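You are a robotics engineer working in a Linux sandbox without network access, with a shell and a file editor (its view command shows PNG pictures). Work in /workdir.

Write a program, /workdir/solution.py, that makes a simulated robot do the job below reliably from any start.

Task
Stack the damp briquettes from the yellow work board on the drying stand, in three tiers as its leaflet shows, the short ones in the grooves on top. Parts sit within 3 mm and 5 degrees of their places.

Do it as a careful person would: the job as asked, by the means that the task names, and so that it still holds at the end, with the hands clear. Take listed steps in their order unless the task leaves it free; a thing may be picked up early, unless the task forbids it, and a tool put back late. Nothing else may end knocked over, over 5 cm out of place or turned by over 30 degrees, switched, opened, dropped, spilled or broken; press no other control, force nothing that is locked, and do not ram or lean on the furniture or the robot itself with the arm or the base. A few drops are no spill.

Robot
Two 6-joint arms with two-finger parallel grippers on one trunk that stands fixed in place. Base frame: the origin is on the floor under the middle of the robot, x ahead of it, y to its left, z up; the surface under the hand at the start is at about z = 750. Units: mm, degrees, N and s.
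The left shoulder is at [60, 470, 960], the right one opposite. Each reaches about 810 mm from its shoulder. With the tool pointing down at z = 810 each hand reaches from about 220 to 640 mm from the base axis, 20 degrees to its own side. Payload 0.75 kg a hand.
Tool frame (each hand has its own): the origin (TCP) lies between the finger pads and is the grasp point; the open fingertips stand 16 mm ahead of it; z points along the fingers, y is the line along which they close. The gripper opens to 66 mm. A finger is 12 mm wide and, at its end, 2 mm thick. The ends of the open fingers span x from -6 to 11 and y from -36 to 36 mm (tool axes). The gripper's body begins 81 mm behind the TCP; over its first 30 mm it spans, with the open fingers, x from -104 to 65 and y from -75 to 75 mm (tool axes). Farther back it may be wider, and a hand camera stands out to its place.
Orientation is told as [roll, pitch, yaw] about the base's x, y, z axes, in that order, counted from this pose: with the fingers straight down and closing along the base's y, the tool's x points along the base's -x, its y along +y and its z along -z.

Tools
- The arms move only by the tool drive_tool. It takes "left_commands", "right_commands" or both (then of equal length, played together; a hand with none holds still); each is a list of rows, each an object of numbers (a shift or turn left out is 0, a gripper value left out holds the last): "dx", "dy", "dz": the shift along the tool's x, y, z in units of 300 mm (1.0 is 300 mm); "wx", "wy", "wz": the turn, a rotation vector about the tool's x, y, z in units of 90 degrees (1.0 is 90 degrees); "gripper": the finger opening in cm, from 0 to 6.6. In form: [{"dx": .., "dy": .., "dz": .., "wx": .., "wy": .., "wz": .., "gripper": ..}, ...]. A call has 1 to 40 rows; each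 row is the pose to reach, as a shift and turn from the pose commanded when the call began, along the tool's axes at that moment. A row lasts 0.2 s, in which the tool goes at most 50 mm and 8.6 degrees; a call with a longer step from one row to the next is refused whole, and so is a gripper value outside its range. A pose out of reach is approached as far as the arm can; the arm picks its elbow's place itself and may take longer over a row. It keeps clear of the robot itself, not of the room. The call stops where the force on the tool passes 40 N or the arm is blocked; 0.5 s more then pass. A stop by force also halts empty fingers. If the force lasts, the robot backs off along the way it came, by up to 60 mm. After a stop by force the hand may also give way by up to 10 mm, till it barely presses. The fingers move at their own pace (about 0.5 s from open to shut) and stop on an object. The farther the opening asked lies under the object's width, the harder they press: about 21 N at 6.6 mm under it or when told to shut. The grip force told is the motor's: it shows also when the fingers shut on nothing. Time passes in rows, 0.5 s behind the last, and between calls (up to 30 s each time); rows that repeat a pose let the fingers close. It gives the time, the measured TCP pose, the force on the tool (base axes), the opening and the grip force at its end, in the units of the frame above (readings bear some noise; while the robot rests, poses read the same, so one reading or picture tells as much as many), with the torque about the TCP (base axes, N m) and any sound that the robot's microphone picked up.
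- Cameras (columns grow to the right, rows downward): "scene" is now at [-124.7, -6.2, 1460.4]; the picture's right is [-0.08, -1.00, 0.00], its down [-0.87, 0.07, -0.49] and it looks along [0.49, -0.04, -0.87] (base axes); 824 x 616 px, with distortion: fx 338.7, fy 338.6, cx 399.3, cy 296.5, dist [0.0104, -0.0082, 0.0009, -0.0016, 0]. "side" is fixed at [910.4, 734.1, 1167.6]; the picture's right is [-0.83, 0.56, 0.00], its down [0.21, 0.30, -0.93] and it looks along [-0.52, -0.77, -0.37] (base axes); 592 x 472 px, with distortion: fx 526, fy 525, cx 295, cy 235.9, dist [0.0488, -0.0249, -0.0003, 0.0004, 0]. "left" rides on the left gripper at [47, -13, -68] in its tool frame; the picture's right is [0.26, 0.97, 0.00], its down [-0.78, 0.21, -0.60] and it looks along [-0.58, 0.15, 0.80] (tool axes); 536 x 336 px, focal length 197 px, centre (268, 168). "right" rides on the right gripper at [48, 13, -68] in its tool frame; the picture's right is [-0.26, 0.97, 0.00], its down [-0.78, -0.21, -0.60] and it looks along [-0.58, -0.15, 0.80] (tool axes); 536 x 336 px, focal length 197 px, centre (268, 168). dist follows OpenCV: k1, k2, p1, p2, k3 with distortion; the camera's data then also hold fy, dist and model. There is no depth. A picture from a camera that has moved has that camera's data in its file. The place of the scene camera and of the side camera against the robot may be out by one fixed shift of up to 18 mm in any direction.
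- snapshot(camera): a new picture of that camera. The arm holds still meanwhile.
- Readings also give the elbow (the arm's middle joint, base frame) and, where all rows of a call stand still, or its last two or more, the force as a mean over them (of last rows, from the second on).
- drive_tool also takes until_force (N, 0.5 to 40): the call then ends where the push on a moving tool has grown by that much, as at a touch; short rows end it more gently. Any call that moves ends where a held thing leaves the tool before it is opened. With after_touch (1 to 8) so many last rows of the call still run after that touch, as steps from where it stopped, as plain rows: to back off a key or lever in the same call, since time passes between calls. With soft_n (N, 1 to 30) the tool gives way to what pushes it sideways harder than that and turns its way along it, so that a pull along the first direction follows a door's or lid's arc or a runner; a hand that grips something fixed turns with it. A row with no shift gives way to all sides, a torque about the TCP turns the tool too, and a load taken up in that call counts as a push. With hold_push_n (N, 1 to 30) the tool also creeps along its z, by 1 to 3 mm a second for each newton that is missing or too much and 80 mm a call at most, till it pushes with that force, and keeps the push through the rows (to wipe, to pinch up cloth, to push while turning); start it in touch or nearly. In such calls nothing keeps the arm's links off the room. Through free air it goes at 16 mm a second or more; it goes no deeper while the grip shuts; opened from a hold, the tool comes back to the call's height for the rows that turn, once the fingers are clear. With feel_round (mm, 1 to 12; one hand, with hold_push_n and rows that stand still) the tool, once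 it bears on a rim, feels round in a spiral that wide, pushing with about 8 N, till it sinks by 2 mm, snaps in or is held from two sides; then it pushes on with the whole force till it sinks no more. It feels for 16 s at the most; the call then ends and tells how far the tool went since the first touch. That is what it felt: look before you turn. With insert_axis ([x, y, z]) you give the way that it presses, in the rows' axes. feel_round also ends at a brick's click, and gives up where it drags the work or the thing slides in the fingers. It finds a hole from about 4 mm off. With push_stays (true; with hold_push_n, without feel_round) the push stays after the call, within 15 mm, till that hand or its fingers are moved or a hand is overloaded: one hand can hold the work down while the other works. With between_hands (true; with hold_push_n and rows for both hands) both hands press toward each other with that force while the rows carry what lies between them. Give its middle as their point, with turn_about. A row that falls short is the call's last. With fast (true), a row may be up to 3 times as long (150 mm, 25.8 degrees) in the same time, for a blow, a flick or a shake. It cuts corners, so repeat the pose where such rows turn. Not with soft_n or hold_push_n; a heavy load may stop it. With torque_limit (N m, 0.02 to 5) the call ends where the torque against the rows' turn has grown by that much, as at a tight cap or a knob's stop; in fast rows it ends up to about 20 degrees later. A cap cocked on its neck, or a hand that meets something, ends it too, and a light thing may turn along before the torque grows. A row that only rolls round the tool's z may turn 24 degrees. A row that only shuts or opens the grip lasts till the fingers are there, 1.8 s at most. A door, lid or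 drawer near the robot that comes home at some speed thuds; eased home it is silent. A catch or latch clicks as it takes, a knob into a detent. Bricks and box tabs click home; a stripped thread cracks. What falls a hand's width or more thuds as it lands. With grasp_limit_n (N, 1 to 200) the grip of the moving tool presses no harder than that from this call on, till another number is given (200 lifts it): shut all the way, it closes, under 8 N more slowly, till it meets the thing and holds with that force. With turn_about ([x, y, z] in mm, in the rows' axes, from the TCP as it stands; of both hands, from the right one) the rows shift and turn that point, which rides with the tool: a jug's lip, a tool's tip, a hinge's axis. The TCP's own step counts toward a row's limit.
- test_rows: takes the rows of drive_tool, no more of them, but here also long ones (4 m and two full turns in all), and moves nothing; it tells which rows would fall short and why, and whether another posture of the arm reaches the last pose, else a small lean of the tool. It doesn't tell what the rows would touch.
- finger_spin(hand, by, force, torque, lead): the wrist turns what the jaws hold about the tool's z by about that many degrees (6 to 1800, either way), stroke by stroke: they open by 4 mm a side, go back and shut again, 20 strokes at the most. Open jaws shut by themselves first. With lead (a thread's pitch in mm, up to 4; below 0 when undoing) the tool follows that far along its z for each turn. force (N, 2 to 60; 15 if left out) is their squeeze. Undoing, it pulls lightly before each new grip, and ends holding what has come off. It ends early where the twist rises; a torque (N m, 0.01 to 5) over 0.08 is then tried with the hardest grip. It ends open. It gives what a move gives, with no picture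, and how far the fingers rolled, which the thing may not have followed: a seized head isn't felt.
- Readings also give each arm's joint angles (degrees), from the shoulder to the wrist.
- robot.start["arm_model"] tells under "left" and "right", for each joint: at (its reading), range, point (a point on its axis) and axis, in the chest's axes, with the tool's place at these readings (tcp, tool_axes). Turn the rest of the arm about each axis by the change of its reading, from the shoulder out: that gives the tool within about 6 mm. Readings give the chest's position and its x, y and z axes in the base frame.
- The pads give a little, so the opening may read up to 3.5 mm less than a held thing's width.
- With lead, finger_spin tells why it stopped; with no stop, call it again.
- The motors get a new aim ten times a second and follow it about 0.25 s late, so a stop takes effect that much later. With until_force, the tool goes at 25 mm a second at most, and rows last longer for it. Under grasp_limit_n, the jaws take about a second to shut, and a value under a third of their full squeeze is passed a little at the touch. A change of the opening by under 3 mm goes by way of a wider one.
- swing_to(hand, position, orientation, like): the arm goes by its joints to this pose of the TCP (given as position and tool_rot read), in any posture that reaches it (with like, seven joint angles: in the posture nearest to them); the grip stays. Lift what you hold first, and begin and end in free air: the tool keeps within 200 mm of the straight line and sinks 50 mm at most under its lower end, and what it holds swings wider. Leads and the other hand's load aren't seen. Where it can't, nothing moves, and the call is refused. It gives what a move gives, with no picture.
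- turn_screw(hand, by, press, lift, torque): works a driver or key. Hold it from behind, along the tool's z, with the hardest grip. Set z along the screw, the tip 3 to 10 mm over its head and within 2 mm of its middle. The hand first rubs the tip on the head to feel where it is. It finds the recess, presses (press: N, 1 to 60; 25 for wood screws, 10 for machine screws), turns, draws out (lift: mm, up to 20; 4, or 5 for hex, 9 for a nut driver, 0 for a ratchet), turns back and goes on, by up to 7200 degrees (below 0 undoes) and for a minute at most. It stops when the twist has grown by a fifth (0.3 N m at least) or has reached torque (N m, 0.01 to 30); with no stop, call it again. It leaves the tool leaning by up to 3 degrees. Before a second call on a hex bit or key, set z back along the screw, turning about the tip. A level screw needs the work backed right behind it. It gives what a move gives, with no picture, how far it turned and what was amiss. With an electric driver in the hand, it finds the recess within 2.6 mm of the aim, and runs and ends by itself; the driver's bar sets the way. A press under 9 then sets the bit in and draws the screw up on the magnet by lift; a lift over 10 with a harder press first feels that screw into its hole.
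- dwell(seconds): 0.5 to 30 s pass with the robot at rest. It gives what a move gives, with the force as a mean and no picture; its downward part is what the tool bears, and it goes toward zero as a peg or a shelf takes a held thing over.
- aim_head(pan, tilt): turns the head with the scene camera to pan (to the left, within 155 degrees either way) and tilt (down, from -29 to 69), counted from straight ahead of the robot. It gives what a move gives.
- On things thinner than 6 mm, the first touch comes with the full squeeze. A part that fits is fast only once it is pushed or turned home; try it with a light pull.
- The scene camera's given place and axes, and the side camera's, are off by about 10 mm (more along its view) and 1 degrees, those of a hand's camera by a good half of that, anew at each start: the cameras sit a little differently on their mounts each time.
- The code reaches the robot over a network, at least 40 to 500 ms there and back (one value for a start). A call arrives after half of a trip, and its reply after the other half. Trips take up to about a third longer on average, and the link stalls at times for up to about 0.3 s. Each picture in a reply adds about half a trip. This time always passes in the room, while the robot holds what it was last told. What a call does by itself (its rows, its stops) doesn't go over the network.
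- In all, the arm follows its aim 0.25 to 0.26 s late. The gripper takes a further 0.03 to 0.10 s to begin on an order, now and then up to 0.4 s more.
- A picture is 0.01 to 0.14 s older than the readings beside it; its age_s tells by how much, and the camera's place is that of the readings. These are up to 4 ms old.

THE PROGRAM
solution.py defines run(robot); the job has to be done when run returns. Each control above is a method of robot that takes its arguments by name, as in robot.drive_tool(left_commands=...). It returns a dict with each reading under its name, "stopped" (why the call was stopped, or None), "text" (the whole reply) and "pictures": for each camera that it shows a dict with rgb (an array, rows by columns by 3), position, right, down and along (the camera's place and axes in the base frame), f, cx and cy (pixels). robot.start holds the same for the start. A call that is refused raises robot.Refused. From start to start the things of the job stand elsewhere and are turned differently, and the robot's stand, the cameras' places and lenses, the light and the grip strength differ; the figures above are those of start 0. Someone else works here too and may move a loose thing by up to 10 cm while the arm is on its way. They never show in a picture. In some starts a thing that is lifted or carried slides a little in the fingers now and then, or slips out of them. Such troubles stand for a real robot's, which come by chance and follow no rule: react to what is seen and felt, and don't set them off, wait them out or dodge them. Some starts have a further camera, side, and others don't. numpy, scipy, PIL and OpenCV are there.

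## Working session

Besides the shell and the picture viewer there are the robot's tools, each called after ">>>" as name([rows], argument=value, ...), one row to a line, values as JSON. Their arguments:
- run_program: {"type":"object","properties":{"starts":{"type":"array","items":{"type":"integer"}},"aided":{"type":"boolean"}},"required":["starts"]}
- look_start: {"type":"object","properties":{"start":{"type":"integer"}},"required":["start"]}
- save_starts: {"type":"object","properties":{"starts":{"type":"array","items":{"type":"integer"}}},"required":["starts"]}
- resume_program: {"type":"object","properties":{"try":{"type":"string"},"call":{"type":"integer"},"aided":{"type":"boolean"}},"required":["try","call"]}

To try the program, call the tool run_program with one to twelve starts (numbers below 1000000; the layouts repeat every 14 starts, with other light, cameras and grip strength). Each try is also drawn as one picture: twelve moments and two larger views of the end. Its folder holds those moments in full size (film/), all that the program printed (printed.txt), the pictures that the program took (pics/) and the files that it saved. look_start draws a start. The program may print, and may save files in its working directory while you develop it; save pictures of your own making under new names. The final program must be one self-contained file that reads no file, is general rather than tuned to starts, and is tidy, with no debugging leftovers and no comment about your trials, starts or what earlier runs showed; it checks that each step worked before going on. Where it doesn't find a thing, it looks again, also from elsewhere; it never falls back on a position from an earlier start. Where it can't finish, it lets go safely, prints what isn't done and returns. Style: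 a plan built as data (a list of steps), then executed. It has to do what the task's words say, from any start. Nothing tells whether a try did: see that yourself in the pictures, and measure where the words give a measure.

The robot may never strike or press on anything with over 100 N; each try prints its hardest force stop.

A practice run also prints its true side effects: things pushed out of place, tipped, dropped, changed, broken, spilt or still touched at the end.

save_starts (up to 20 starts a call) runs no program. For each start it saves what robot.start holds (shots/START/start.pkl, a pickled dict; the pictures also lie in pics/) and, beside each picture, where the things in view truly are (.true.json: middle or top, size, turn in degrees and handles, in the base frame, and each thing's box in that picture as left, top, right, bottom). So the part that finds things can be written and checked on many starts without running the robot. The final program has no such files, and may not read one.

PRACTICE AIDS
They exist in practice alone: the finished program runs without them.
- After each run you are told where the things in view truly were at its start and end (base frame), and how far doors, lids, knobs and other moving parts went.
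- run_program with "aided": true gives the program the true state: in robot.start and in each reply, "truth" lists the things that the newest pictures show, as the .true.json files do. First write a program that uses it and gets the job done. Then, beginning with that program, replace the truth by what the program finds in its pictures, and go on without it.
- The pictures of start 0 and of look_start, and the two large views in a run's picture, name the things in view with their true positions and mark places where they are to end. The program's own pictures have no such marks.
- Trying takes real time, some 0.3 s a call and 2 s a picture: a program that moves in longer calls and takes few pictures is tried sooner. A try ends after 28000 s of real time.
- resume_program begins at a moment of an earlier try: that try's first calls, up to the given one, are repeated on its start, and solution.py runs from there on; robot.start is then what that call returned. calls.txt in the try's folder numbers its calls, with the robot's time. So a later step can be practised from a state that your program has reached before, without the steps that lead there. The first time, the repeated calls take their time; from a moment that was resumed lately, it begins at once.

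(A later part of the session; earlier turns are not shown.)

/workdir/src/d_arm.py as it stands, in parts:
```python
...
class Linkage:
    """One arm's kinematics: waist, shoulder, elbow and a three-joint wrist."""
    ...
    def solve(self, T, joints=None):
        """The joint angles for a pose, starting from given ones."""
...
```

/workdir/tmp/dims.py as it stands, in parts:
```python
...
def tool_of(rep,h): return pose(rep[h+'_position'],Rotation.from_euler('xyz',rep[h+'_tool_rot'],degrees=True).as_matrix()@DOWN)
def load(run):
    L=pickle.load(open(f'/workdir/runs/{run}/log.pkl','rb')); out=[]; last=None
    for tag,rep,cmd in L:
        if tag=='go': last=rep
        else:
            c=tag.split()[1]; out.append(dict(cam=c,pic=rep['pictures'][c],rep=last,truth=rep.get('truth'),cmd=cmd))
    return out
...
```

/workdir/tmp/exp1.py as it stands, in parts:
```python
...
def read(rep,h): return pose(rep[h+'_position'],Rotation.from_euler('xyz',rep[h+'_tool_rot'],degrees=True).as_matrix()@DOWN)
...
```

>>> run_program(starts=[0,1,3,5,6,9,10,11,12])

```text
start 0: the program ran to its end; ended at 83 s after 50 calls; force stops 0; side effects: none; picture: runs/006_start0/film.png
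truly, at the start (base frame, mm): long damp briquette middle [274.0, 329.0, 776.0], turned -92.0 degrees; long damp briquette middle [330.0, 329.0, 776.0], turned 90.0 degrees; long damp briquette middle [386.0, 329.0, 776.0], turned -88.0 degrees; long damp briquette middle [442.0, 329.0, 776.0], turned -91.0 degrees; notched rail middle [423.0, 109.0, 794.0], turned -90.0 degrees; notched rail middle [470.0, 109.0, 794.0], turned -90.0 degrees; long damp briquette middle [498.0, 329.0, 776.0], turned 91.0 degrees; long damp briquette middle [554.0, 329.0, 776.0], turned -92.0 degrees; long damp briquette middle [274.0, -111.0, 776.0], turned -90.0 degrees; long damp briquette middle [330.0, -111.0, 776.0], turned 92.0 degrees; notched rail middle [557.0, 113.0, 794.0], turned -88.0 degrees; notched rail middle [641.0, -24.0, 785.0], turned -91.0 degrees; long damp briquette middle [386.0, -111.0, 776.0], turned -91.0 degrees; long damp briquette middle [305.0, -321.0, 767.0], turned -68.0 degrees; long damp briquette middle [498.0, -111.0, 776.0], turned 88.0 degrees; long damp briquette middle [554.0, -111.0, 776.0], turned -90.0 degrees
truly, at the end (base frame, mm): long damp briquette middle [274.0, 329.0, 776.0], turned -92.0 degrees; long damp briquette middle [330.0, 329.0, 776.0], turned 90.0 degrees; long damp briquette middle [386.0, 329.0, 776.0], turned -88.0 degrees; long damp briquette middle [442.0, 329.0, 776.0], turned -91.0 degrees; notched rail middle [423.0, 109.0, 794.0], turned -90.0 degrees; notched rail middle [470.0, 109.0, 794.0], turned -90.0 degrees; long damp briquette middle [498.0, 329.0, 776.0], turned 91.0 degrees; long damp briquette middle [554.0, 329.0, 776.0], turned -92.0 degrees; long damp briquette middle [274.0, -111.0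, 776.0], turned -90.0 degrees; long damp briquette middle [330.0, -111.0, 776.0], turned 92.0 degrees; notched rail middle [557.0, 113.0, 794.0], turned -88.0 degrees; notched rail middle [641.0, -24.0, 785.0], turned -91.0 degrees; long damp briquette middle [386.0, -111.0, 776.0], turned -91.0 degrees; long damp briquette middle [305.0, -321.0, 767.0], turned -68.0 degrees; long damp briquette middle [498.0, -111.0, 776.0], turned 88.0 degrees; long damp briquette middle [554.0, -111.0, 776.0], turned -90.0 degrees

start 1: the program ran to its end; ended at 75 s after 50 calls; force stops 0; side effects: none; picture: runs/006_start1/film.png
truly, at the start (base frame, mm): long damp briquette middle [324.0, 329.0, 776.0], turned -92.0 degrees; long damp briquette middle [380.0, 329.0, 776.0], turned 90.0 degrees; long damp briquette middle [436.0, 329.0, 776.0], turned -88.0 degrees; long damp briquette middle [492.0, 329.0, 776.0], turned -91.0 degrees; notched rail middle [473.0, 109.0, 794.0], turned -90.0 degrees; notched rail middle [520.0, 109.0, 794.0], turned -90.0 degrees; long damp briquette middle [548.0, 329.0, 776.0], turned 91.0 degrees; long damp briquette middle [604.0, 329.0, 776.0], turned -92.0 degrees; long damp briquette middle [324.0, -111.0, 776.0], turned -90.0 degrees; long damp briquette middle [380.0, -111.0, 776.0], turned 92.0 degrees; notched rail middle [567.0, 109.0, 794.0], turned -90.0 degrees; notched rail middle [614.0, 109.0, 794.0], turned -90.0 degrees; long damp briquette middle [436.0, -111.0, 776.0], turned -91.0 degrees; long damp briquette middle [492.0, -111.0, 776.0], turned -89.0 degrees; long damp briquette middle [712.0, -149.0, 767.0], turned 172.0 degrees; long damp briquette middle [604.0, -111.0, 776.0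], turned -90.0 degrees
truly, at the end (base frame, mm): long damp briquette middle [324.0, 329.0, 776.0], turned -92.0 degrees; long damp briquette middle [380.0, 329.0, 776.0], turned 90.0 degrees; long damp briquette middle [436.0, 329.0, 776.0], turned -88.0 degrees; long damp briquette middle [492.0, 329.0, 776.0], turned -91.0 degrees; notched rail middle [473.0, 109.0, 794.0], turned -90.0 degrees; notched rail middle [520.0, 109.0, 794.0], turned -90.0 degrees; long damp briquette middle [548.0, 329.0, 776.0], turned 91.0 degrees; long damp briquette middle [604.0, 329.0, 776.0], turned -92.0 degrees; long damp briquette middle [324.0, -111.0, 776.0], turned -90.0 degrees; long damp briquette middle [380.0, -111.0, 776.0], turned 92.0 degrees; notched rail middle [567.0, 109.0, 794.0], turned -90.0 degrees; notched rail middle [614.0, 109.0, 794.0], turned -90.0 degrees; long damp briquette middle [436.0, -111.0, 776.0], turned -91.0 degrees; long damp briquette middle [492.0, -111.0, 776.0], turned -89.0 degrees; long damp briquette middle [712.0, -149.0, 767.0], turned 172.0 degrees; long damp briquette middle [604.0, -111.0, 776.0], turned -90.0 degrees

start 3: the program ran to its end; ended at 74 s after 50 calls; force stops 0; side effects: none; picture: runs/006_start3/film.png
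truly, at the start (base frame, mm): long damp briquette middle [252.0, 430.0, 776.0], turned -81.0 degrees; long damp briquette middle [330.0, 379.0, 776.0], turned 90.0 degrees; long damp briquette middle [386.0, 379.0, 776.0], turned -88.0 degrees; long damp briquette middle [424.0, 438.0, 776.0], turned -89.0 degrees; notched rail middle [423.0, 159.0, 794.0], turned -90.0 degrees; notched rail middle [470.0, 159.0, 794.0], turned -90.0 degrees; long damp briquette middle [498.0, 379.0, 776.0], turned 91.0 degrees; long damp briquette middle [554.0, 379.0, 776.0], turned -92.0 degrees; long damp briquette middle [274.0, -61.0, 776.0], turned -90.0 degrees; long damp briquette middle [330.0, -61.0, 776.0], turned 92.0 degrees; notched rail middle [517.0, 159.0, 794.0], turned -90.0 degrees; notched rail middle [580.0, 175.0, 794.0], turned 93.0 degrees; long damp briquette middle [386.0, -61.0, 776.0], turned -91.0 degrees; long damp briquette middle [442.0, -61.0, 776.0], turned -89.0 degrees; long damp briquette middle [498.0, -61.0, 776.0], turned 88.0 degrees; long damp briquette middle [665.0, -75.0, 767.0], turned -31.0 degrees
truly, at the end (base frame, mm): long damp briquette middle [252.0, 430.0, 776.0], turned -81.0 degrees; long damp briquette middle [330.0, 379.0, 776.0], turned 90.0 degrees; long damp briquette middle [386.0, 379.0, 776.0], turned -88.0 degrees; long damp briquette middle [424.0, 438.0, 776.0], turned -89.0 degrees; notched rail middle [423.0, 159.0, 794.0], turned -90.0 degrees; notched rail middle [470.0, 159.0, 794.0], turned -90.0 degrees; long damp briquette middle [498.0, 379.0, 776.0], turned 91.0 degrees; long damp briquette middle [554.0, 379.0, 776.0], turned -92.0 degrees; long damp briquette middle [274.0, -61.0, 776.0],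 turned -90.0 degrees; long damp briquette middle [330.0, -61.0, 776.0], turned 92.0 degrees; notched rail middle [517.0, 159.0, 794.0], turned -90.0 degrees; notched rail middle [580.0, 175.0, 794.0], turned 93.0 degrees; long damp briquette middle [386.0, -61.0, 776.0], turned -91.0 degrees; long damp briquette middle [442.0, -61.0, 776.0], turned -89.0 degrees; long damp briquette middle [498.0, -61.0, 776.0], turned 88.0 degrees; long damp briquette middle [665.0, -75.0, 767.0], turned -31.0 degrees

start 5: the program ran to its end; ended at 69 s after 50 calls; force stops 0; side effects: none; picture: runs/006_start5/film.png
truly, at the start (base frame, mm): long damp briquette middle [274.0, 279.0, 776.0], turned -92.0 degrees; long damp briquette middle [330.0, 279.0, 776.0], turned 90.0 degrees; long damp briquette middle [386.0, 279.0, 776.0], turned -88.0 degrees; long damp briquette middle [442.0, 279.0, 776.0], turned -91.0 degrees; notched rail middle [423.0, 59.0, 794.0], turned -90.0 degrees; notched rail middle [470.0, 59.0, 794.0], turned -90.0 degrees; long damp briquette middle [498.0, 279.0, 776.0], turned 91.0 degrees; long damp briquette middle [554.0, 279.0, 776.0], turned -92.0 degrees; long damp briquette middle [279.0, -236.0, 776.0], turned 3.0 degrees; long damp briquette middle [264.0, -147.0, 776.0], turned -20.0 degrees; notched rail middle [517.0, 59.0, 794.0], turned -90.0 degrees; notched rail middle [564.0, 59.0, 794.0], turned -90.0 degrees; long damp briquette middle [386.0, -161.0, 776.0], turned -91.0 degrees; long damp briquette middle [442.0, -161.0, 776.0], turned -89.0 degrees; long damp briquette middle [521.0, -158.0, 776.0], turned 148.0 degrees; long damp briquette middle [680.0, -165.0, 767.0], turned -127.0 degrees
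truly, at the end (base frame, mm): long damp briquette middle [274.0, 279.0, 776.0], turned -92.0 degrees; long damp briquette middle [330.0, 279.0, 776.0], turned 90.0 degrees; long damp briquette middle [386.0, 279.0, 776.0], turned -88.0 degrees; long damp briquette middle [442.0, 279.0, 776.0], turned -91.0 degrees; notched rail middle [423.0, 59.0, 794.0], turned -90.0 degrees; notched rail middle [470.0, 59.0, 794.0], turned -90.0 degrees; long damp briquette middle [498.0, 279.0, 776.0], turned 91.0 degrees; long damp briquette middle [554.0, 279.0, 776.0], turned -92.0 degrees; long damp briquette middle [279.0, -236.0, 776.0], turned 3.0 degrees; long damp briquette middle [264.0, -147.0, 776.0], turned -20.0 degrees; notched rail middle [517.0, 59.0, 794.0], turned -90.0 degrees; notched rail middle [564.0, 59.0, 794.0], turned -90.0 degrees; long damp briquette middle [386.0, -161.0, 776.0], turned -91.0 degrees; long damp briquette middle [442.0, -161.0, 776.0], turned -89.0 degrees; long damp briquette middle [521.0, -158.0, 776.0], turned 148.0 degrees; long damp briquette middle [680.0, -165.0, 767.0], turned -127.0 degrees

start 6: the program ran to its end; ended at 71 s after 50 calls; force stops 0; side effects: none; picture: runs/006_start6/film.png
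truly, at the start (base frame, mm): long damp briquette middle [274.0, 279.0, 776.0], turned -92.0 degrees; long damp briquette middle [330.0, 279.0, 776.0], turned 90.0 degrees; long damp briquette middle [386.0, 279.0, 776.0], turned -88.0 degrees; long damp briquette middle [442.0, 279.0, 776.0], turned -91.0 degrees; notched rail middle [423.0, 59.0, 794.0], turned -90.0 degrees; notched rail middle [470.0, 59.0, 794.0], turned -90.0 degrees; long damp briquette middle [498.0, 279.0, 776.0], turned 91.0 degrees; long damp briquette middle [546.0, 339.0, 776.0], turned 112.0 degrees; long damp briquette middle [253.0, -218.0, 776.0], turned -76.0 degrees; long damp briquette middle [330.0, -161.0, 776.0], turned 92.0 degrees; notched rail middle [627.0, -89.0, 785.0], turned 90.0 degrees; notched rail middle [532.0, 47.0, 794.0], turned 84.0 degrees; long damp briquette middle [386.0, -161.0, 776.0], turned -91.0 degrees; long damp briquette middle [442.0, -161.0, 776.0], turned -89.0 degrees; long damp briquette middle [498.0, -161.0, 776.0], turned 88.0 degrees; long damp briquette middle [554.0, -161.0, 776.0], turned -90.0 degrees
truly, at the end (base frame, mm): long damp briquette middle [274.0, 279.0, 776.0], turned -92.0 degrees; long damp briquette middle [330.0, 279.0, 776.0], turned 90.0 degrees; long damp briquette middle [386.0, 279.0, 776.0], turned -88.0 degrees; long damp briquette middle [442.0, 279.0, 776.0], turned -91.0 degrees; notched rail middle [423.0, 59.0, 794.0], turned -90.0 degrees; notched rail middle [470.0, 59.0, 794.0], turned -90.0 degrees; long damp briquette middle [498.0, 279.0, 776.0], turned 91.0 degrees; long damp briquette middle [546.0, 339.0, 776.0], turned 112.0 degrees; long damp briquette middle [253.0, -218.0, 776.0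], turned -76.0 degrees; long damp briquette middle [330.0, -161.0, 776.0], turned 92.0 degrees; notched rail middle [627.0, -89.0, 785.0], turned 90.0 degrees; notched rail middle [532.0, 47.0, 794.0], turned 84.0 degrees; long damp briquette middle [386.0, -161.0, 776.0], turned -91.0 degrees; long damp briquette middle [442.0, -161.0, 776.0], turned -89.0 degrees; long damp briquette middle [498.0, -161.0, 776.0], turned 88.0 degrees; long damp briquette middle [554.0, -161.0, 776.0], turned -90.0 degrees

start 9: the program ran to its end; ended at 70 s after 50 calls; force stops 0; side effects: none; picture: runs/006_start9/film.png
truly, at the start (base frame, mm): long damp briquette middle [245.0, 261.0, 776.0], turned 86.0 degrees; long damp briquette middle [330.0, 229.0, 776.0], turned 90.0 degrees; long damp briquette middle [386.0, 229.0, 776.0], turned -88.0 degrees; long damp briquette middle [442.0, 229.0, 776.0], turned -91.0 degrees; notched rail middle [423.0, 9.0, 794.0], turned -90.0 degrees; notched rail middle [470.0, 9.0, 794.0], turned -90.0 degrees; long damp briquette middle [498.0, 229.0, 776.0], turned 91.0 degrees; long damp briquette middle [561.0, 238.0, 776.0], turned 76.0 degrees; long damp briquette middle [274.0, -211.0, 776.0], turned -90.0 degrees; long damp briquette middle [330.0, -211.0, 776.0], turned 92.0 degrees; notched rail middle [517.0, 9.0, 794.0], turned -90.0 degrees; notched rail middle [564.0, 9.0, 794.0], turned -90.0 degrees; long damp briquette middle [386.0, -211.0, 776.0], turned -91.0 degrees; long damp briquette middle [442.0, -211.0, 776.0], turned -89.0 degrees; long damp briquette middle [658.0, -224.0, 767.0], turned -2.0 degrees; long damp briquette middle [615.0, -14.0, 767.0], turned -80.0 degrees
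truly, at the end (base frame, mm): long damp briquette middle [245.0, 261.0, 776.0], turned 86.0 degrees; long damp briquette middle [330.0, 229.0, 776.0], turned 90.0 degrees; long damp briquette middle [386.0, 229.0, 776.0], turned -88.0 degrees; long damp briquette middle [442.0, 229.0, 776.0], turned -91.0 degrees; notched rail middle [423.0, 9.0, 794.0], turned -90.0 degrees; notched rail middle [470.0, 9.0, 794.0], turned -90.0 degrees; long damp briquette middle [498.0, 229.0, 776.0], turned 91.0 degrees; long damp briquette middle [561.0, 238.0, 776.0], turned 76.0 degrees; long damp briquette middle [274.0, -211.0, 776.0], turned -90.0 degrees; long damp briquette middle [330.0, -211.0, 776.0], turned 92.0 degrees; notched rail middle [517.0, 9.0, 794.0], turned -90.0 degrees; notched rail middle [564.0, 9.0, 794.0], turned -90.0 degrees; long damp briquette middle [386.0, -211.0, 776.0], turned -91.0 degrees; long damp briquette middle [442.0, -211.0, 776.0], turned -89.0 degrees; long damp briquette middle [658.0, -224.0, 767.0], turned -2.0 degrees; long damp briquette middle [615.0, -14.0, 767.0], turned -80.0 degrees

start 10: the program ran to its end; ended at 68 s after 50 calls; force stops 0; side effects: none; picture: runs/006_start10/film.png
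truly, at the start (base frame, mm): long damp briquette middle [274.0, 329.0, 776.0], turned -92.0 degrees; long damp briquette middle [330.0, 329.0, 776.0], turned 90.0 degrees; long damp briquette middle [386.0, 329.0, 776.0], turned -88.0 degrees; long damp briquette middle [442.0, 329.0, 776.0], turned -91.0 degrees; notched rail middle [423.0, 109.0, 794.0], turned -90.0 degrees; notched rail middle [470.0, 109.0, 794.0], turned -90.0 degrees; long damp briquette middle [485.0, 329.0, 776.0], turned -87.0 degrees; long damp briquette middle [552.0, 349.0, 776.0], turned 62.0 degrees; long damp briquette middle [292.0, -112.0, 776.0], turned -162.0 degrees; long damp briquette middle [280.0, -314.0, 767.0], turned -40.0 degrees; notched rail middle [517.0, 109.0, 794.0], turned -90.0 degrees; notched rail middle [564.0, 109.0, 794.0], turned -90.0 degrees; long damp briquette middle [386.0, -111.0, 776.0], turned -91.0 degrees; long damp briquette middle [442.0, -111.0, 776.0], turned -89.0 degrees; long damp briquette middle [498.0, -111.0, 776.0], turned 88.0 degrees; long damp briquette middle [670.0, -163.0, 767.0], turned 65.0 degrees
truly, at the end (base frame, mm): long damp briquette middle [274.0, 329.0, 776.0], turned -92.0 degrees; long damp briquette middle [330.0, 329.0, 776.0], turned 90.0 degrees; long damp briquette middle [386.0, 329.0, 776.0], turned -88.0 degrees; long damp briquette middle [442.0, 329.0, 776.0], turned -91.0 degrees; notched rail middle [423.0, 109.0, 794.0], turned -90.0 degrees; notched rail middle [470.0, 109.0, 794.0], turned -90.0 degrees; long damp briquette middle [485.0, 329.0, 776.0], turned -87.0 degrees; long damp briquette middle [552.0, 349.0, 776.0], turned 62.0 degrees; long damp briquette middle [292.0, -112.0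, 776.0], turned -162.0 degrees; long damp briquette middle [280.0, -314.0, 767.0], turned -40.0 degrees; notched rail middle [517.0, 109.0, 794.0], turned -90.0 degrees; notched rail middle [564.0, 109.0, 794.0], turned -90.0 degrees; long damp briquette middle [386.0, -111.0, 776.0], turned -91.0 degrees; long damp briquette middle [442.0, -111.0, 776.0], turned -89.0 degrees; long damp briquette middle [498.0, -111.0, 776.0], turned 88.0 degrees; long damp briquette middle [670.0, -163.0, 767.0], turned 65.0 degrees

start 11: the program ran to its end; ended at 80 s after 50 calls; force stops 0; side effects: none; picture: runs/006_start11/film.png
truly, at the start (base frame, mm): long damp briquette middle [262.0, 420.0, 776.0], turned -94.0 degrees; long damp briquette middle [330.0, 379.0, 776.0], turned 90.0 degrees; long damp briquette middle [386.0, 379.0, 776.0], turned -88.0 degrees; long damp briquette middle [442.0, 379.0, 776.0], turned -91.0 degrees; notched rail middle [423.0, 159.0, 794.0], turned -90.0 degrees; notched rail middle [470.0, 159.0, 794.0], turned -90.0 degrees; long damp briquette middle [498.0, 379.0, 776.0], turned 91.0 degrees; long damp briquette middle [556.0, 424.0, 776.0], turned -114.0 degrees; long damp briquette middle [274.0, -61.0, 776.0], turned -90.0 degrees; long damp briquette middle [330.0, -61.0, 776.0], turned 92.0 degrees; notched rail middle [517.0, 159.0, 794.0], turned -90.0 degrees; notched rail middle [564.0, 159.0, 794.0], turned -90.0 degrees; long damp briquette middle [386.0, -61.0, 776.0], turned -91.0 degrees; long damp briquette middle [442.0, -61.0, 776.0], turned -89.0 degrees; long damp briquette middle [498.0, -61.0, 776.0], turned 88.0 degrees; long damp briquette middle [679.0, -72.0, 767.0],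 turned 166.0 degrees
truly, at the end (base frame, mm): long damp briquette middle [262.0, 420.0, 776.0], turned -94.0 degrees; long damp briquette middle [330.0, 379.0, 776.0], turned 90.0 degrees; long damp briquette middle [386.0, 379.0, 776.0], turned -88.0 degrees; long damp briquette middle [442.0, 379.0, 776.0], turned -91.0 degrees; notched rail middle [423.0, 159.0, 794.0], turned -90.0 degrees; notched rail middle [470.0, 159.0, 794.0], turned -90.0 degrees; long damp briquette middle [498.0, 379.0, 776.0], turned 91.0 degrees; long damp briquette middle [556.0, 424.0, 776.0], turned -114.0 degrees; long damp briquette middle [274.0, -61.0, 776.0], turned -90.0 degrees; long damp briquette middle [330.0, -61.0, 776.0], turned 92.0 degrees; notched rail middle [517.0, 159.0, 794.0], turned -90.0 degrees; notched rail middle [564.0, 159.0, 794.0], turned -90.0 degrees; long damp briquette middle [386.0, -61.0, 776.0], turned -91.0 degrees; long damp briquette middle [442.0, -61.0, 776.0], turned -89.0 degrees; long damp briquette middle [498.0, -61.0, 776.0], turned 88.0 degrees; long damp briquette middle [679.0, -72.0, 767.0], turned 166.0 degrees

start 12: the program ran to its end; ended at 73 s after 50 calls; force stops 0; side effects: none; picture: runs/006_start12/film.png
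truly, at the start (base frame, mm): long damp briquette middle [324.0, 279.0, 776.0], turned -92.0 degrees; long damp briquette middle [380.0, 279.0, 776.0], turned 90.0 degrees; long damp briquette middle [436.0, 279.0, 776.0], turned -88.0 degrees; long damp briquette middle [492.0, 279.0, 776.0], turned -91.0 degrees; notched rail middle [473.0, 59.0, 794.0], turned -90.0 degrees; notched rail middle [520.0, 59.0, 794.0], turned -90.0 degrees; long damp briquette middle [548.0, 279.0, 776.0], turned 91.0 degrees; long damp briquette middle [604.0, 279.0, 776.0], turned -92.0 degrees; long damp briquette middle [324.0, -161.0, 776.0], turned -90.0 degrees; long damp briquette middle [380.0, -161.0, 776.0], turned 92.0 degrees; notched rail middle [567.0, 59.0, 794.0], turned -90.0 degrees; notched rail middle [599.0, 19.0, 794.0], turned -89.0 degrees; long damp briquette middle [436.0, -161.0, 776.0], turned -91.0 degrees; long damp briquette middle [492.0, -161.0, 776.0], turned -89.0 degrees; long damp briquette middle [548.0, -161.0, 776.0], turned 88.0 degrees; long damp briquette middle [692.0, -159.0, 767.0], turned -117.0 degrees
truly, at the end (base frame, mm): long damp briquette middle [324.0, 279.0, 776.0], turned -92.0 degrees; long damp briquette middle [380.0, 279.0, 776.0], turned 90.0 degrees; long damp briquette middle [436.0, 279.0, 776.0], turned -88.0 degrees; long damp briquette middle [492.0, 279.0, 776.0], turned -91.0 degrees; notched rail middle [473.0, 59.0, 794.0], turned -90.0 degrees; notched rail middle [520.0, 59.0, 794.0], turned -90.0 degrees; long damp briquette middle [548.0, 279.0, 776.0], turned 91.0 degrees; long damp briquette middle [604.0, 279.0, 776.0], turned -92.0 degrees; long damp briquette middle [324.0, -161.0, 776.0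], turned -90.0 degrees; long damp briquette middle [380.0, -161.0, 776.0], turned 92.0 degrees; notched rail middle [567.0, 59.0, 794.0], turned -90.0 degrees; notched rail middle [599.0, 19.0, 794.0], turned -89.0 degrees; long damp briquette middle [436.0, -161.0, 776.0], turned -91.0 degrees; long damp briquette middle [492.0, -161.0, 776.0], turned -89.0 degrees; long damp briquette middle [548.0, -161.0, 776.0], turned 88.0 degrees; long damp briquette middle [692.0, -159.0, 767.0], turned -117.0 degrees
```

```bash
cd /workdir
cd tmp && export OMP_NUM_THREADS=1 OPENBLAS_NUM_THREADS=1 && cat > fr2.py <<'E'
from dims import *
exec(open('/workdir/src/d_arm.py').read())
np.set_printoptions(linewidth=200,suppress=True,precision=2)
for st in (0,6):
    d=pickle.load(open(f'../shots/{st}/start.pkl','rb')); _,L=pickle.load(open(f'../runs/006_start{st}/log.pkl','rb'))
    K={h:Linkage(d,h) for h in('left','right')}; prev=None
    for n,(tag,h,cmd,rep) in enumerate(L):
        if tag=='survey': continue
        if st==6 and n>28: break
        if st==0 and 6<n<28: continue
        j=np.delete(rep[h+'_joint angles'],2)
        qm=K[h].solve(tool_of(rep,h),j); qc=K[h].solve(cmd,j)
        print(st,h[0],'%8s'%tag,'%5.1f'%rep['clock'],'lag',qm-qc,'dp',(tool_of(rep,h)[:3,3]-cmd[:3,3]).round(1))
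        if tag=='swing' and st==0 and h=='left': print(rep['text'][:300])
E
python fr2.py
```

```text
0 l       up   1.3 lag [ 0.    0.34  0.26  0.    0.04 -0.2 ] dp [-0.1  0.1 -3.9]
0 l     park   4.8 lag [-1.   -0.17  1.05  0.77  0.09 -0.86] dp [-4.2 -1.1 -4.7]
0 l    swing   5.9 lag [-0.1   0.21  0.8   0.22  0.02 -0.09] dp [-1.6 -1.6 -5.1]
clock: 5.9
left_position: [258.4, 618.4, 1074.9]
left_tool_rot: [-0.8, 0.7, 0.0]
left_wrist_force: [-1.4, -0.9, -2.7]
left_wrist_torque: [0.04, -0.09, 0.0]
left_gripper_width: 66.1
left_finger_force: 0.1
left_joint angles: [-37.0, -20.3, 0.0, 107.9, 0.2, 93.5, -37.0]
left_elbow: [20.9, 441.1, 1261.9
0 r       up   7.2 lag [-0.04 -0.29  0.44 -0.02 -0.3   0.06] dp [-0.1 -0.7  0. ]
0 r     park  10.7 lag [-1.19 -0.04  0.91  0.95  0.33 -0.76] dp [-3.9  1.3 -4.5]
0 r    swing  11.8 lag [-0.16  0.17  0.8   0.16  0.08 -0.33] dp [-1.7  1.3 -4.8]
0 l       go  50.8 lag [-0.2  -0.28  2.    0.3  -0.9  -0.24] dp [-2.3  4.6 -7.9]
0 l      pre  52.1 lag [-0.24  2.03  0.16  0.08 -0.04 -0.16] dp [  1.1   1.6 -18.4]
0 l   step+1  53.1 lag [ 0.24  0.3   0.84 -0.32 -0.14 -0.12] dp [-2.5  1.9 -6.9]
0 l dwell0.5  54.4 lag [ 0.24  0.45  0.56 -0.29  0.12 -0.03] dp [-2.4  1.7 -6.8]
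0 l   dwell1  56.3 lag [ 0.23  0.46  0.54 -0.29  0.13 -0.04] dp [-2.3  1.7 -6.8]
0 l   dwell4  61.2 lag [ 0.21  0.51  0.5  -0.29  0.12 -0.05] dp [-2.1  1.6 -7. ]
0 l    a+0.2  62.3 lag [ 0.    0.36  0.66 -0.13 -0.08 -0.01] dp [-1.1  2.3 -6.5]
0 l    a+0.4  63.4 lag [-0.06  0.22  0.9  -0.24 -0.32  0.01] dp [-0.3  2.9 -6.5]
0 l    a+0.0  64.5 lag [-0.03  0.64  0.45  0.16  0.1   0.14] dp [-1.5  1.7 -7.9]
0 l    a-0.4  65.5 lag [ 0.14  1.02  0.1   0.32  0.45 -0.06] dp [-3.1  0.4 -9.3]
0 l    a-0.8  66.6 lag [ 0.01  1.43  0.08  0.3   0.17 -0.03] dp [ -1.5   0.2 -12.8]
0 l      pre  67.9 lag [ 0.34  0.48  0.78 -0.32 -0.19 -0.1 ] dp [-3.   1.4 -8.2]
0 l   step-1  68.9 lag [-0.17  2.1   0.04  0.29  0.1   0.27] dp [ -0.1   1.  -18.4]
0 l dwell0.5  70.3 lag [-0.15  2.06  0.07  0.21  0.06  0.2 ] dp [  0.    1.  -18.2]
0 l   dwell1  72.2 lag [-0.11  2.08 -0.02  0.21  0.13  0.24] dp [ -0.2   0.7 -17.9]
0 l   dwell4  77.0 lag [-0.11  1.96  0.03  0.18  0.07  0.15] dp [ -0.1   0.7 -17.1]
0 l    a-0.2  78.1 lag [ 0.09  2.15 -0.2   0.37  0.3   0.25] dp [ -2.   -0.8 -17.6]
0 l    a-0.4  79.1 lag [-0.    2.08 -0.01  0.38  0.14  0.29] dp [ -1.5  -0.1 -17.9]
0 l    a+0.0  80.4 lag [-0.09  1.61  0.51 -0.03 -0.32 -0.2 ] dp [  0.    1.5 -16.6]
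0 l    a+0.4  81.4 lag [-0.15  1.26  0.76 -0.2  -0.23 -0.29] dp [  0.2   3.2 -14.8]
0 l    a+0.8  82.8 lag [-0.2   0.79  1.12  0.03 -0.35 -0.43] dp [ -0.6   3.9 -12.5]
6 l       up   1.1 lag [-0.09 -0.24 -0.05  0.12  0.12 -0.24] dp [-0.2  0.9  2.3]
6 l     park   4.7 lag [-0.95  0.15  1.25  1.02 -0.1  -0.89] dp [-3.  -1.6 -7.1]
6 l    swing   5.6 lag [-0.27  0.2   0.79  0.26 -0.17 -0.25] dp [-1.4 -0.7 -5. ]
6 r       up   6.7 lag [-0.12 -0.38  0.8  -0.03 -0.28 -0.32] dp [-1.1 -1.9 -1.4]
6 r     park   9.5 lag [-0.78 -0.29  1.02  0.92  0.04 -0.46] dp [-2.8  2.4 -4.1]
6 r    swing  10.4 lag [-0.2   0.11  0.8   0.23  0.06 -0.07] dp [-1.7  1.4 -4.6]
6 l       go  14.6 lag [-0.37  0.05  0.87  0.17  0.15 -0.53] dp [-2.8  4.6 -4.5]
6 l      pre  15.7 lag [-0.14  1.31 -0.27  0.41  0.56 -0.25] dp [-0.8  0.  -6.1]
6 l   step+1  16.7 lag [-0.08  0.29  0.59 -0.11 -0.1  -0.04] dp [-1.5  2.5 -4.5]
6 l dwell0.5  17.9 lag [-0.09  0.26  0.54  0.04 -0.02 -0.21] dp [-1.8  2.2 -4.1]
6 l   dwell1  19.5 lag [-0.1   0.29  0.48  0.04  0.01 -0.22] dp [-1.6  2.1 -4. ]
6 l   dwell4  24.2 lag [-0.08  0.35  0.36  0.04  0.08 -0.19] dp [-1.4  1.7 -3.7]
6 l    a+0.2  25.0 lag [-0.26  0.11  0.59 -0.08 -0.19 -0.3 ] dp [-0.7  3.  -3.5]
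6 l    a+0.4  25.9 lag [-0.36  0.16  0.72 -0.14 -0.27 -0.46] dp [-0.4  3.8 -4.4]
6 l    a+0.0  26.8 lag [0.06 0.63 0.29 0.03 0.14 0.04] dp [-1.8  1.1 -5. ]
6 l    a-0.4  27.6 lag [ 0.02  1.04 -0.08  0.42  0.36 -0.09] dp [-1.7 -0.5 -5.5]
6 l    a-0.8  28.5 lag [0.2  1.28 0.06 0.07 0.2  0.26] dp [-1.7 -0.3 -7.5]
6 l      pre  29.6 lag [-0.03  0.06  0.8  -0.31 -0.3   0.16] dp [-1.4  3.1 -4.2]
6 l   step-1  30.4 lag [ 0.16  1.41 -0.15  0.39  0.17  0.02] dp [-1.4 -1.7 -7.3]
6 l dwell0.5  31.6 lag [ 0.13  1.33 -0.02  0.31  0.04 -0.09] dp [-1.3 -1.2 -7.5]
6 l   dwell1  33.2 lag [ 0.15  1.28  0.05  0.31  0.03 -0.07] dp [-1.6 -1.1 -7.5]
6 l   dwell4  37.9 lag [ 0.11  1.22  0.12  0.31  0.02 -0.11] dp [-1.7 -0.7 -7.5]
6 l    a-0.2  38.8 lag [ 0.13  1.35 -0.04  0.44  0.18 -0.06] dp [-1.8 -1.3 -7.5]
6 l    a-0.4  39.6 lag [ 0.21  1.31 -0.11  0.35  0.19  0.03] dp [-1.7 -1.6 -6.9]
6 l    a+0.0  40.5 lag [-0.13  0.84  0.4  -0.06 -0.11 -0.12] dp [-0.7  1.9 -6.7]
6 l    a+0.4  41.3 lag [-0.25  0.5   0.69 -0.23 -0.38 -0.32] dp [-0.3  3.2 -6.2]
6 l    a+0.8  42.2 lag [-0.09  0.25  0.67 -0.4  -0.15 -0.24] dp [-0.9  3.4 -4.7]
6 l       go  43.9 lag [-0.06  0.17  1.22  0.07 -0.25 -0.18] dp [-2.1  3.6 -7.8]
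```

```bash
cd /workdir/tmp && export OMP_NUM_THREADS=1 OPENBLAS_NUM_THREADS=1 && cat > fr3.py <<'E'
from dims import *
exec(open('/workdir/src/d_arm.py').read())
np.set_printoptions(linewidth=200,suppress=True,precision=2)
A={};R=[]
for st in (0,1,3,5,6,9,10,11,12):
    d=pickle.load(open(f'../shots/{st}/start.pkl','rb')); _,L=pickle.load(open(f'../runs/006_start{st}/log.pkl','rb'))
    K={h:Linkage(d,h) for h in('left','right')}; prev=None; row={}
    for n,(tag,h,cmd,rep) in enumerate(L):
        if tag=='survey' or n<7: continue
        j=np.delete(rep[h+'_joint angles'],2)
        qm=K[h].solve(tool_of(rep,h),j); qc=K[h].solve(cmd,j); R.append(qm-j)
        A.setdefault((n,tag),[]).append(qm-qc)
        if st==0 and n>=39 and n<50: print(tag,j,qm-j,rep[h+'_position'],rep[h+'_tool_rot'])
print(np.std(R,0),np.mean(R,0))
for k,v in A.items():
    if k[0]>=28: print(k,np.mean(v,0),np.std(v,0))
for a,b in((9,19),(30,40)):
  print('band');print(np.array([v for k,v in A.items() if k[0]==b][0])-np.array([v for k,v in A.items() if k[0]==a][0]))
E
python fr3.py
```

```text
pre [59.  32.7 64.8  2.7 86.6 58.5] [ 0.   -0.05  0.16  0.02 -0.11  0.02] [307.0, 40.6, 941.7] [2.1, 4.4, -0.1]
step-1 [55.5 31.3 67.1  0.3 83.8 55.9] [-0.01 -0.03  0.12  0.03 -0.02 -0.02] [339.9, 61.0, 941.6] [1.7, 1.5, 0.5]
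dwell0.5 [55.5 31.3 67.1  0.2 83.8 55.8] [ 0.01 -0.07  0.14  0.04 -0.07  0.02] [340.0, 61.0, 941.8] [1.7, 1.4, 0.4]
dwell1 [55.5 31.3 67.1  0.2 83.8 55.8] [ 0.05 -0.05  0.05  0.04  0.01  0.06] [339.8, 60.7, 942.1] [1.7, 1.4, 0.4]
dwell4 [55.6 31.2 67.1  0.2 83.8 55.8] [-0.05 -0.07  0.1   0.01 -0.06 -0.04] [339.9, 60.7, 942.9] [1.6, 1.3, 0.3]
a-0.2 [55.6 31.1 67.1  0.2 83.8 55.6] [-0.05  0.03  0.07  0.01 -0.02  0.07] [339.9, 60.7, 943.1] [1.6, 1.3, 0.2]
a-0.4 [55.2 30.9 67.6  0.  83.4 55.4] [ 0.06 -0.05 -0.04  0.01  0.01  0.1 ] [342.4, 62.8, 943.5] [1.5, 1.0, 0.3]
a+0.0 [55.6 30.8 67.6  0.  83.5 55.4] [-0.03 -0.02  0.09  0.01 -0.15  0.02] [340.0, 61.5, 943.4] [1.5, 1.0, -0.1]
a+0.4 [55.9 30.8 67.6  0.2 83.8 55.7] [ 0.01  0.03 -0.06  0.04  0.04  0.02] [336.3, 60.3, 943.8] [1.7, 1.4, -0.1]
a+0.8 [56.3 30.8 67.4  0.8 84.1 56. ] [-0.05 -0.04  0.09  0.06  0.03 -0.02] [331.6, 58.1, 944.7] [1.5, 2.0, -0.1]
[0.04 0.05 0.06 0.04 0.05 0.05] [ 0.    0.01  0.   -0.   -0.01  0.  ]
(28, 'go') [-0.08 -0.01  1.52  0.21 -0.44 -0.17] [0.11 0.23 0.47 0.12 0.32 0.2 ]
(29, 'pre') [-0.16  1.95  0.05  0.16  0.26  0.04] [0.1  0.28 0.43 0.06 0.32 0.13]
(30, 'step+1') [ 0.14  0.23  0.98 -0.24 -0.28 -0.27] [0.12 0.22 0.36 0.07 0.26 0.09]
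(31, 'dwell0.5') [ 0.09  0.35  0.79 -0.14 -0.13 -0.21] [0.11 0.22 0.39 0.11 0.29 0.09]
(32, 'dwell1') [ 0.09  0.36  0.74 -0.13 -0.11 -0.2 ] [0.11 0.19 0.35 0.1  0.28 0.09]
(33, 'dwell4') [ 0.07  0.44  0.59 -0.12 -0.05 -0.21] [0.12 0.18 0.33 0.1  0.27 0.11]
(34, 'a+0.2') [-0.12  0.36  0.63 -0.18 -0.09 -0.09] [0.12 0.18 0.29 0.1  0.22 0.1 ]
(35, 'a+0.4') [-0.19  0.33  0.73 -0.19 -0.18 -0.17] [0.09 0.2  0.3  0.1  0.16 0.13]
(36, 'a+0.0') [0.12 0.78 0.25 0.1  0.24 0.13] [0.12 0.17 0.27 0.06 0.16 0.08]
(37, 'a-0.4') [0.06 1.16 0.03 0.31 0.3  0.03] [0.09 0.15 0.12 0.11 0.15 0.1 ]
(38, 'a-0.8') [0.14 1.55 0.02 0.16 0.22 0.16] [0.06 0.15 0.23 0.13 0.22 0.14]
(39, 'pre') [ 0.2   0.35  0.92 -0.14 -0.23 -0.18] [0.11 0.13 0.24 0.15 0.24 0.14]
(40, 'step-1') [-0.19  2.03  0.    0.24  0.32  0.13] [0.07 0.3  0.27 0.07 0.23 0.09]
(41, 'dwell0.5') [-0.14  1.96  0.09  0.14  0.23  0.12] [0.07 0.31 0.31 0.11 0.27 0.06]
(42, 'dwell1') [-0.14  1.91  0.13  0.14  0.21  0.11] [0.08 0.32 0.31 0.08 0.23 0.08]
(43, 'dwell4') [-0.12  1.77  0.22  0.13  0.18  0.11] [0.08 0.31 0.32 0.1  0.24 0.07]
(44, 'a-0.2') [0.08 1.91 0.11 0.25 0.25 0.12] [0.08 0.27 0.26 0.1  0.25 0.14]
(45, 'a-0.4') [0.12 1.98 0.16 0.28 0.12 0.17] [0.09 0.22 0.24 0.09 0.17 0.16]
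(46, 'a+0.0') [-0.07  1.53  0.68 -0.15 -0.26 -0.05] [0.05 0.21 0.19 0.09 0.15 0.11]
(47, 'a+0.4') [-0.07  1.12  0.92 -0.27 -0.28 -0.13] [0.05 0.22 0.15 0.11 0.11 0.16]
(48, 'a+0.8') [-0.16  0.72  0.96 -0.18 -0.31 -0.24] [0.07 0.2  0.14 0.14 0.14 0.18]
band
[[-0.24  1.61 -1.26  0.42  0.51  0.21]
 [ 0.06  1.22 -0.9   0.64  0.63  0.13]
 [ 0.15  1.39 -0.86  0.73  0.21  0.28]
 [ 0.87  1.14 -1.04  0.23  0.55  1.38]
 [ 0.24  1.13 -0.74  0.5   0.27  0.06]
 [ 0.15  1.28 -1.12  0.51  0.36  0.16]
 [ 0.1   0.98 -0.38  0.36 -0.09  0.16]
 [-0.15  1.51 -1.09  0.4   0.73 -0.2 ]
 [ 0.56  1.46 -1.03  0.33  0.93  0.74]]
band
[[-0.42  1.8  -0.79  0.61  0.24  0.39]
 [-0.49  1.88 -1.04  0.59  0.64  0.51]
 [-0.4   2.13 -1.49  0.61  0.97  0.4 ]
 [-0.05  1.15  0.01  0.47  0.12  0.48]
 [-0.22  2.14 -1.36  0.35  1.03  0.31]
 [-0.15  2.51 -1.85  0.34  0.65  0.49]
 [-0.26  0.9  -0.47  0.5   0.63  0.46]
 [-0.49  1.78 -1.13  0.38  0.93  0.44]
 [-0.47  1.9  -0.68  0.49  0.2   0.15]]
```

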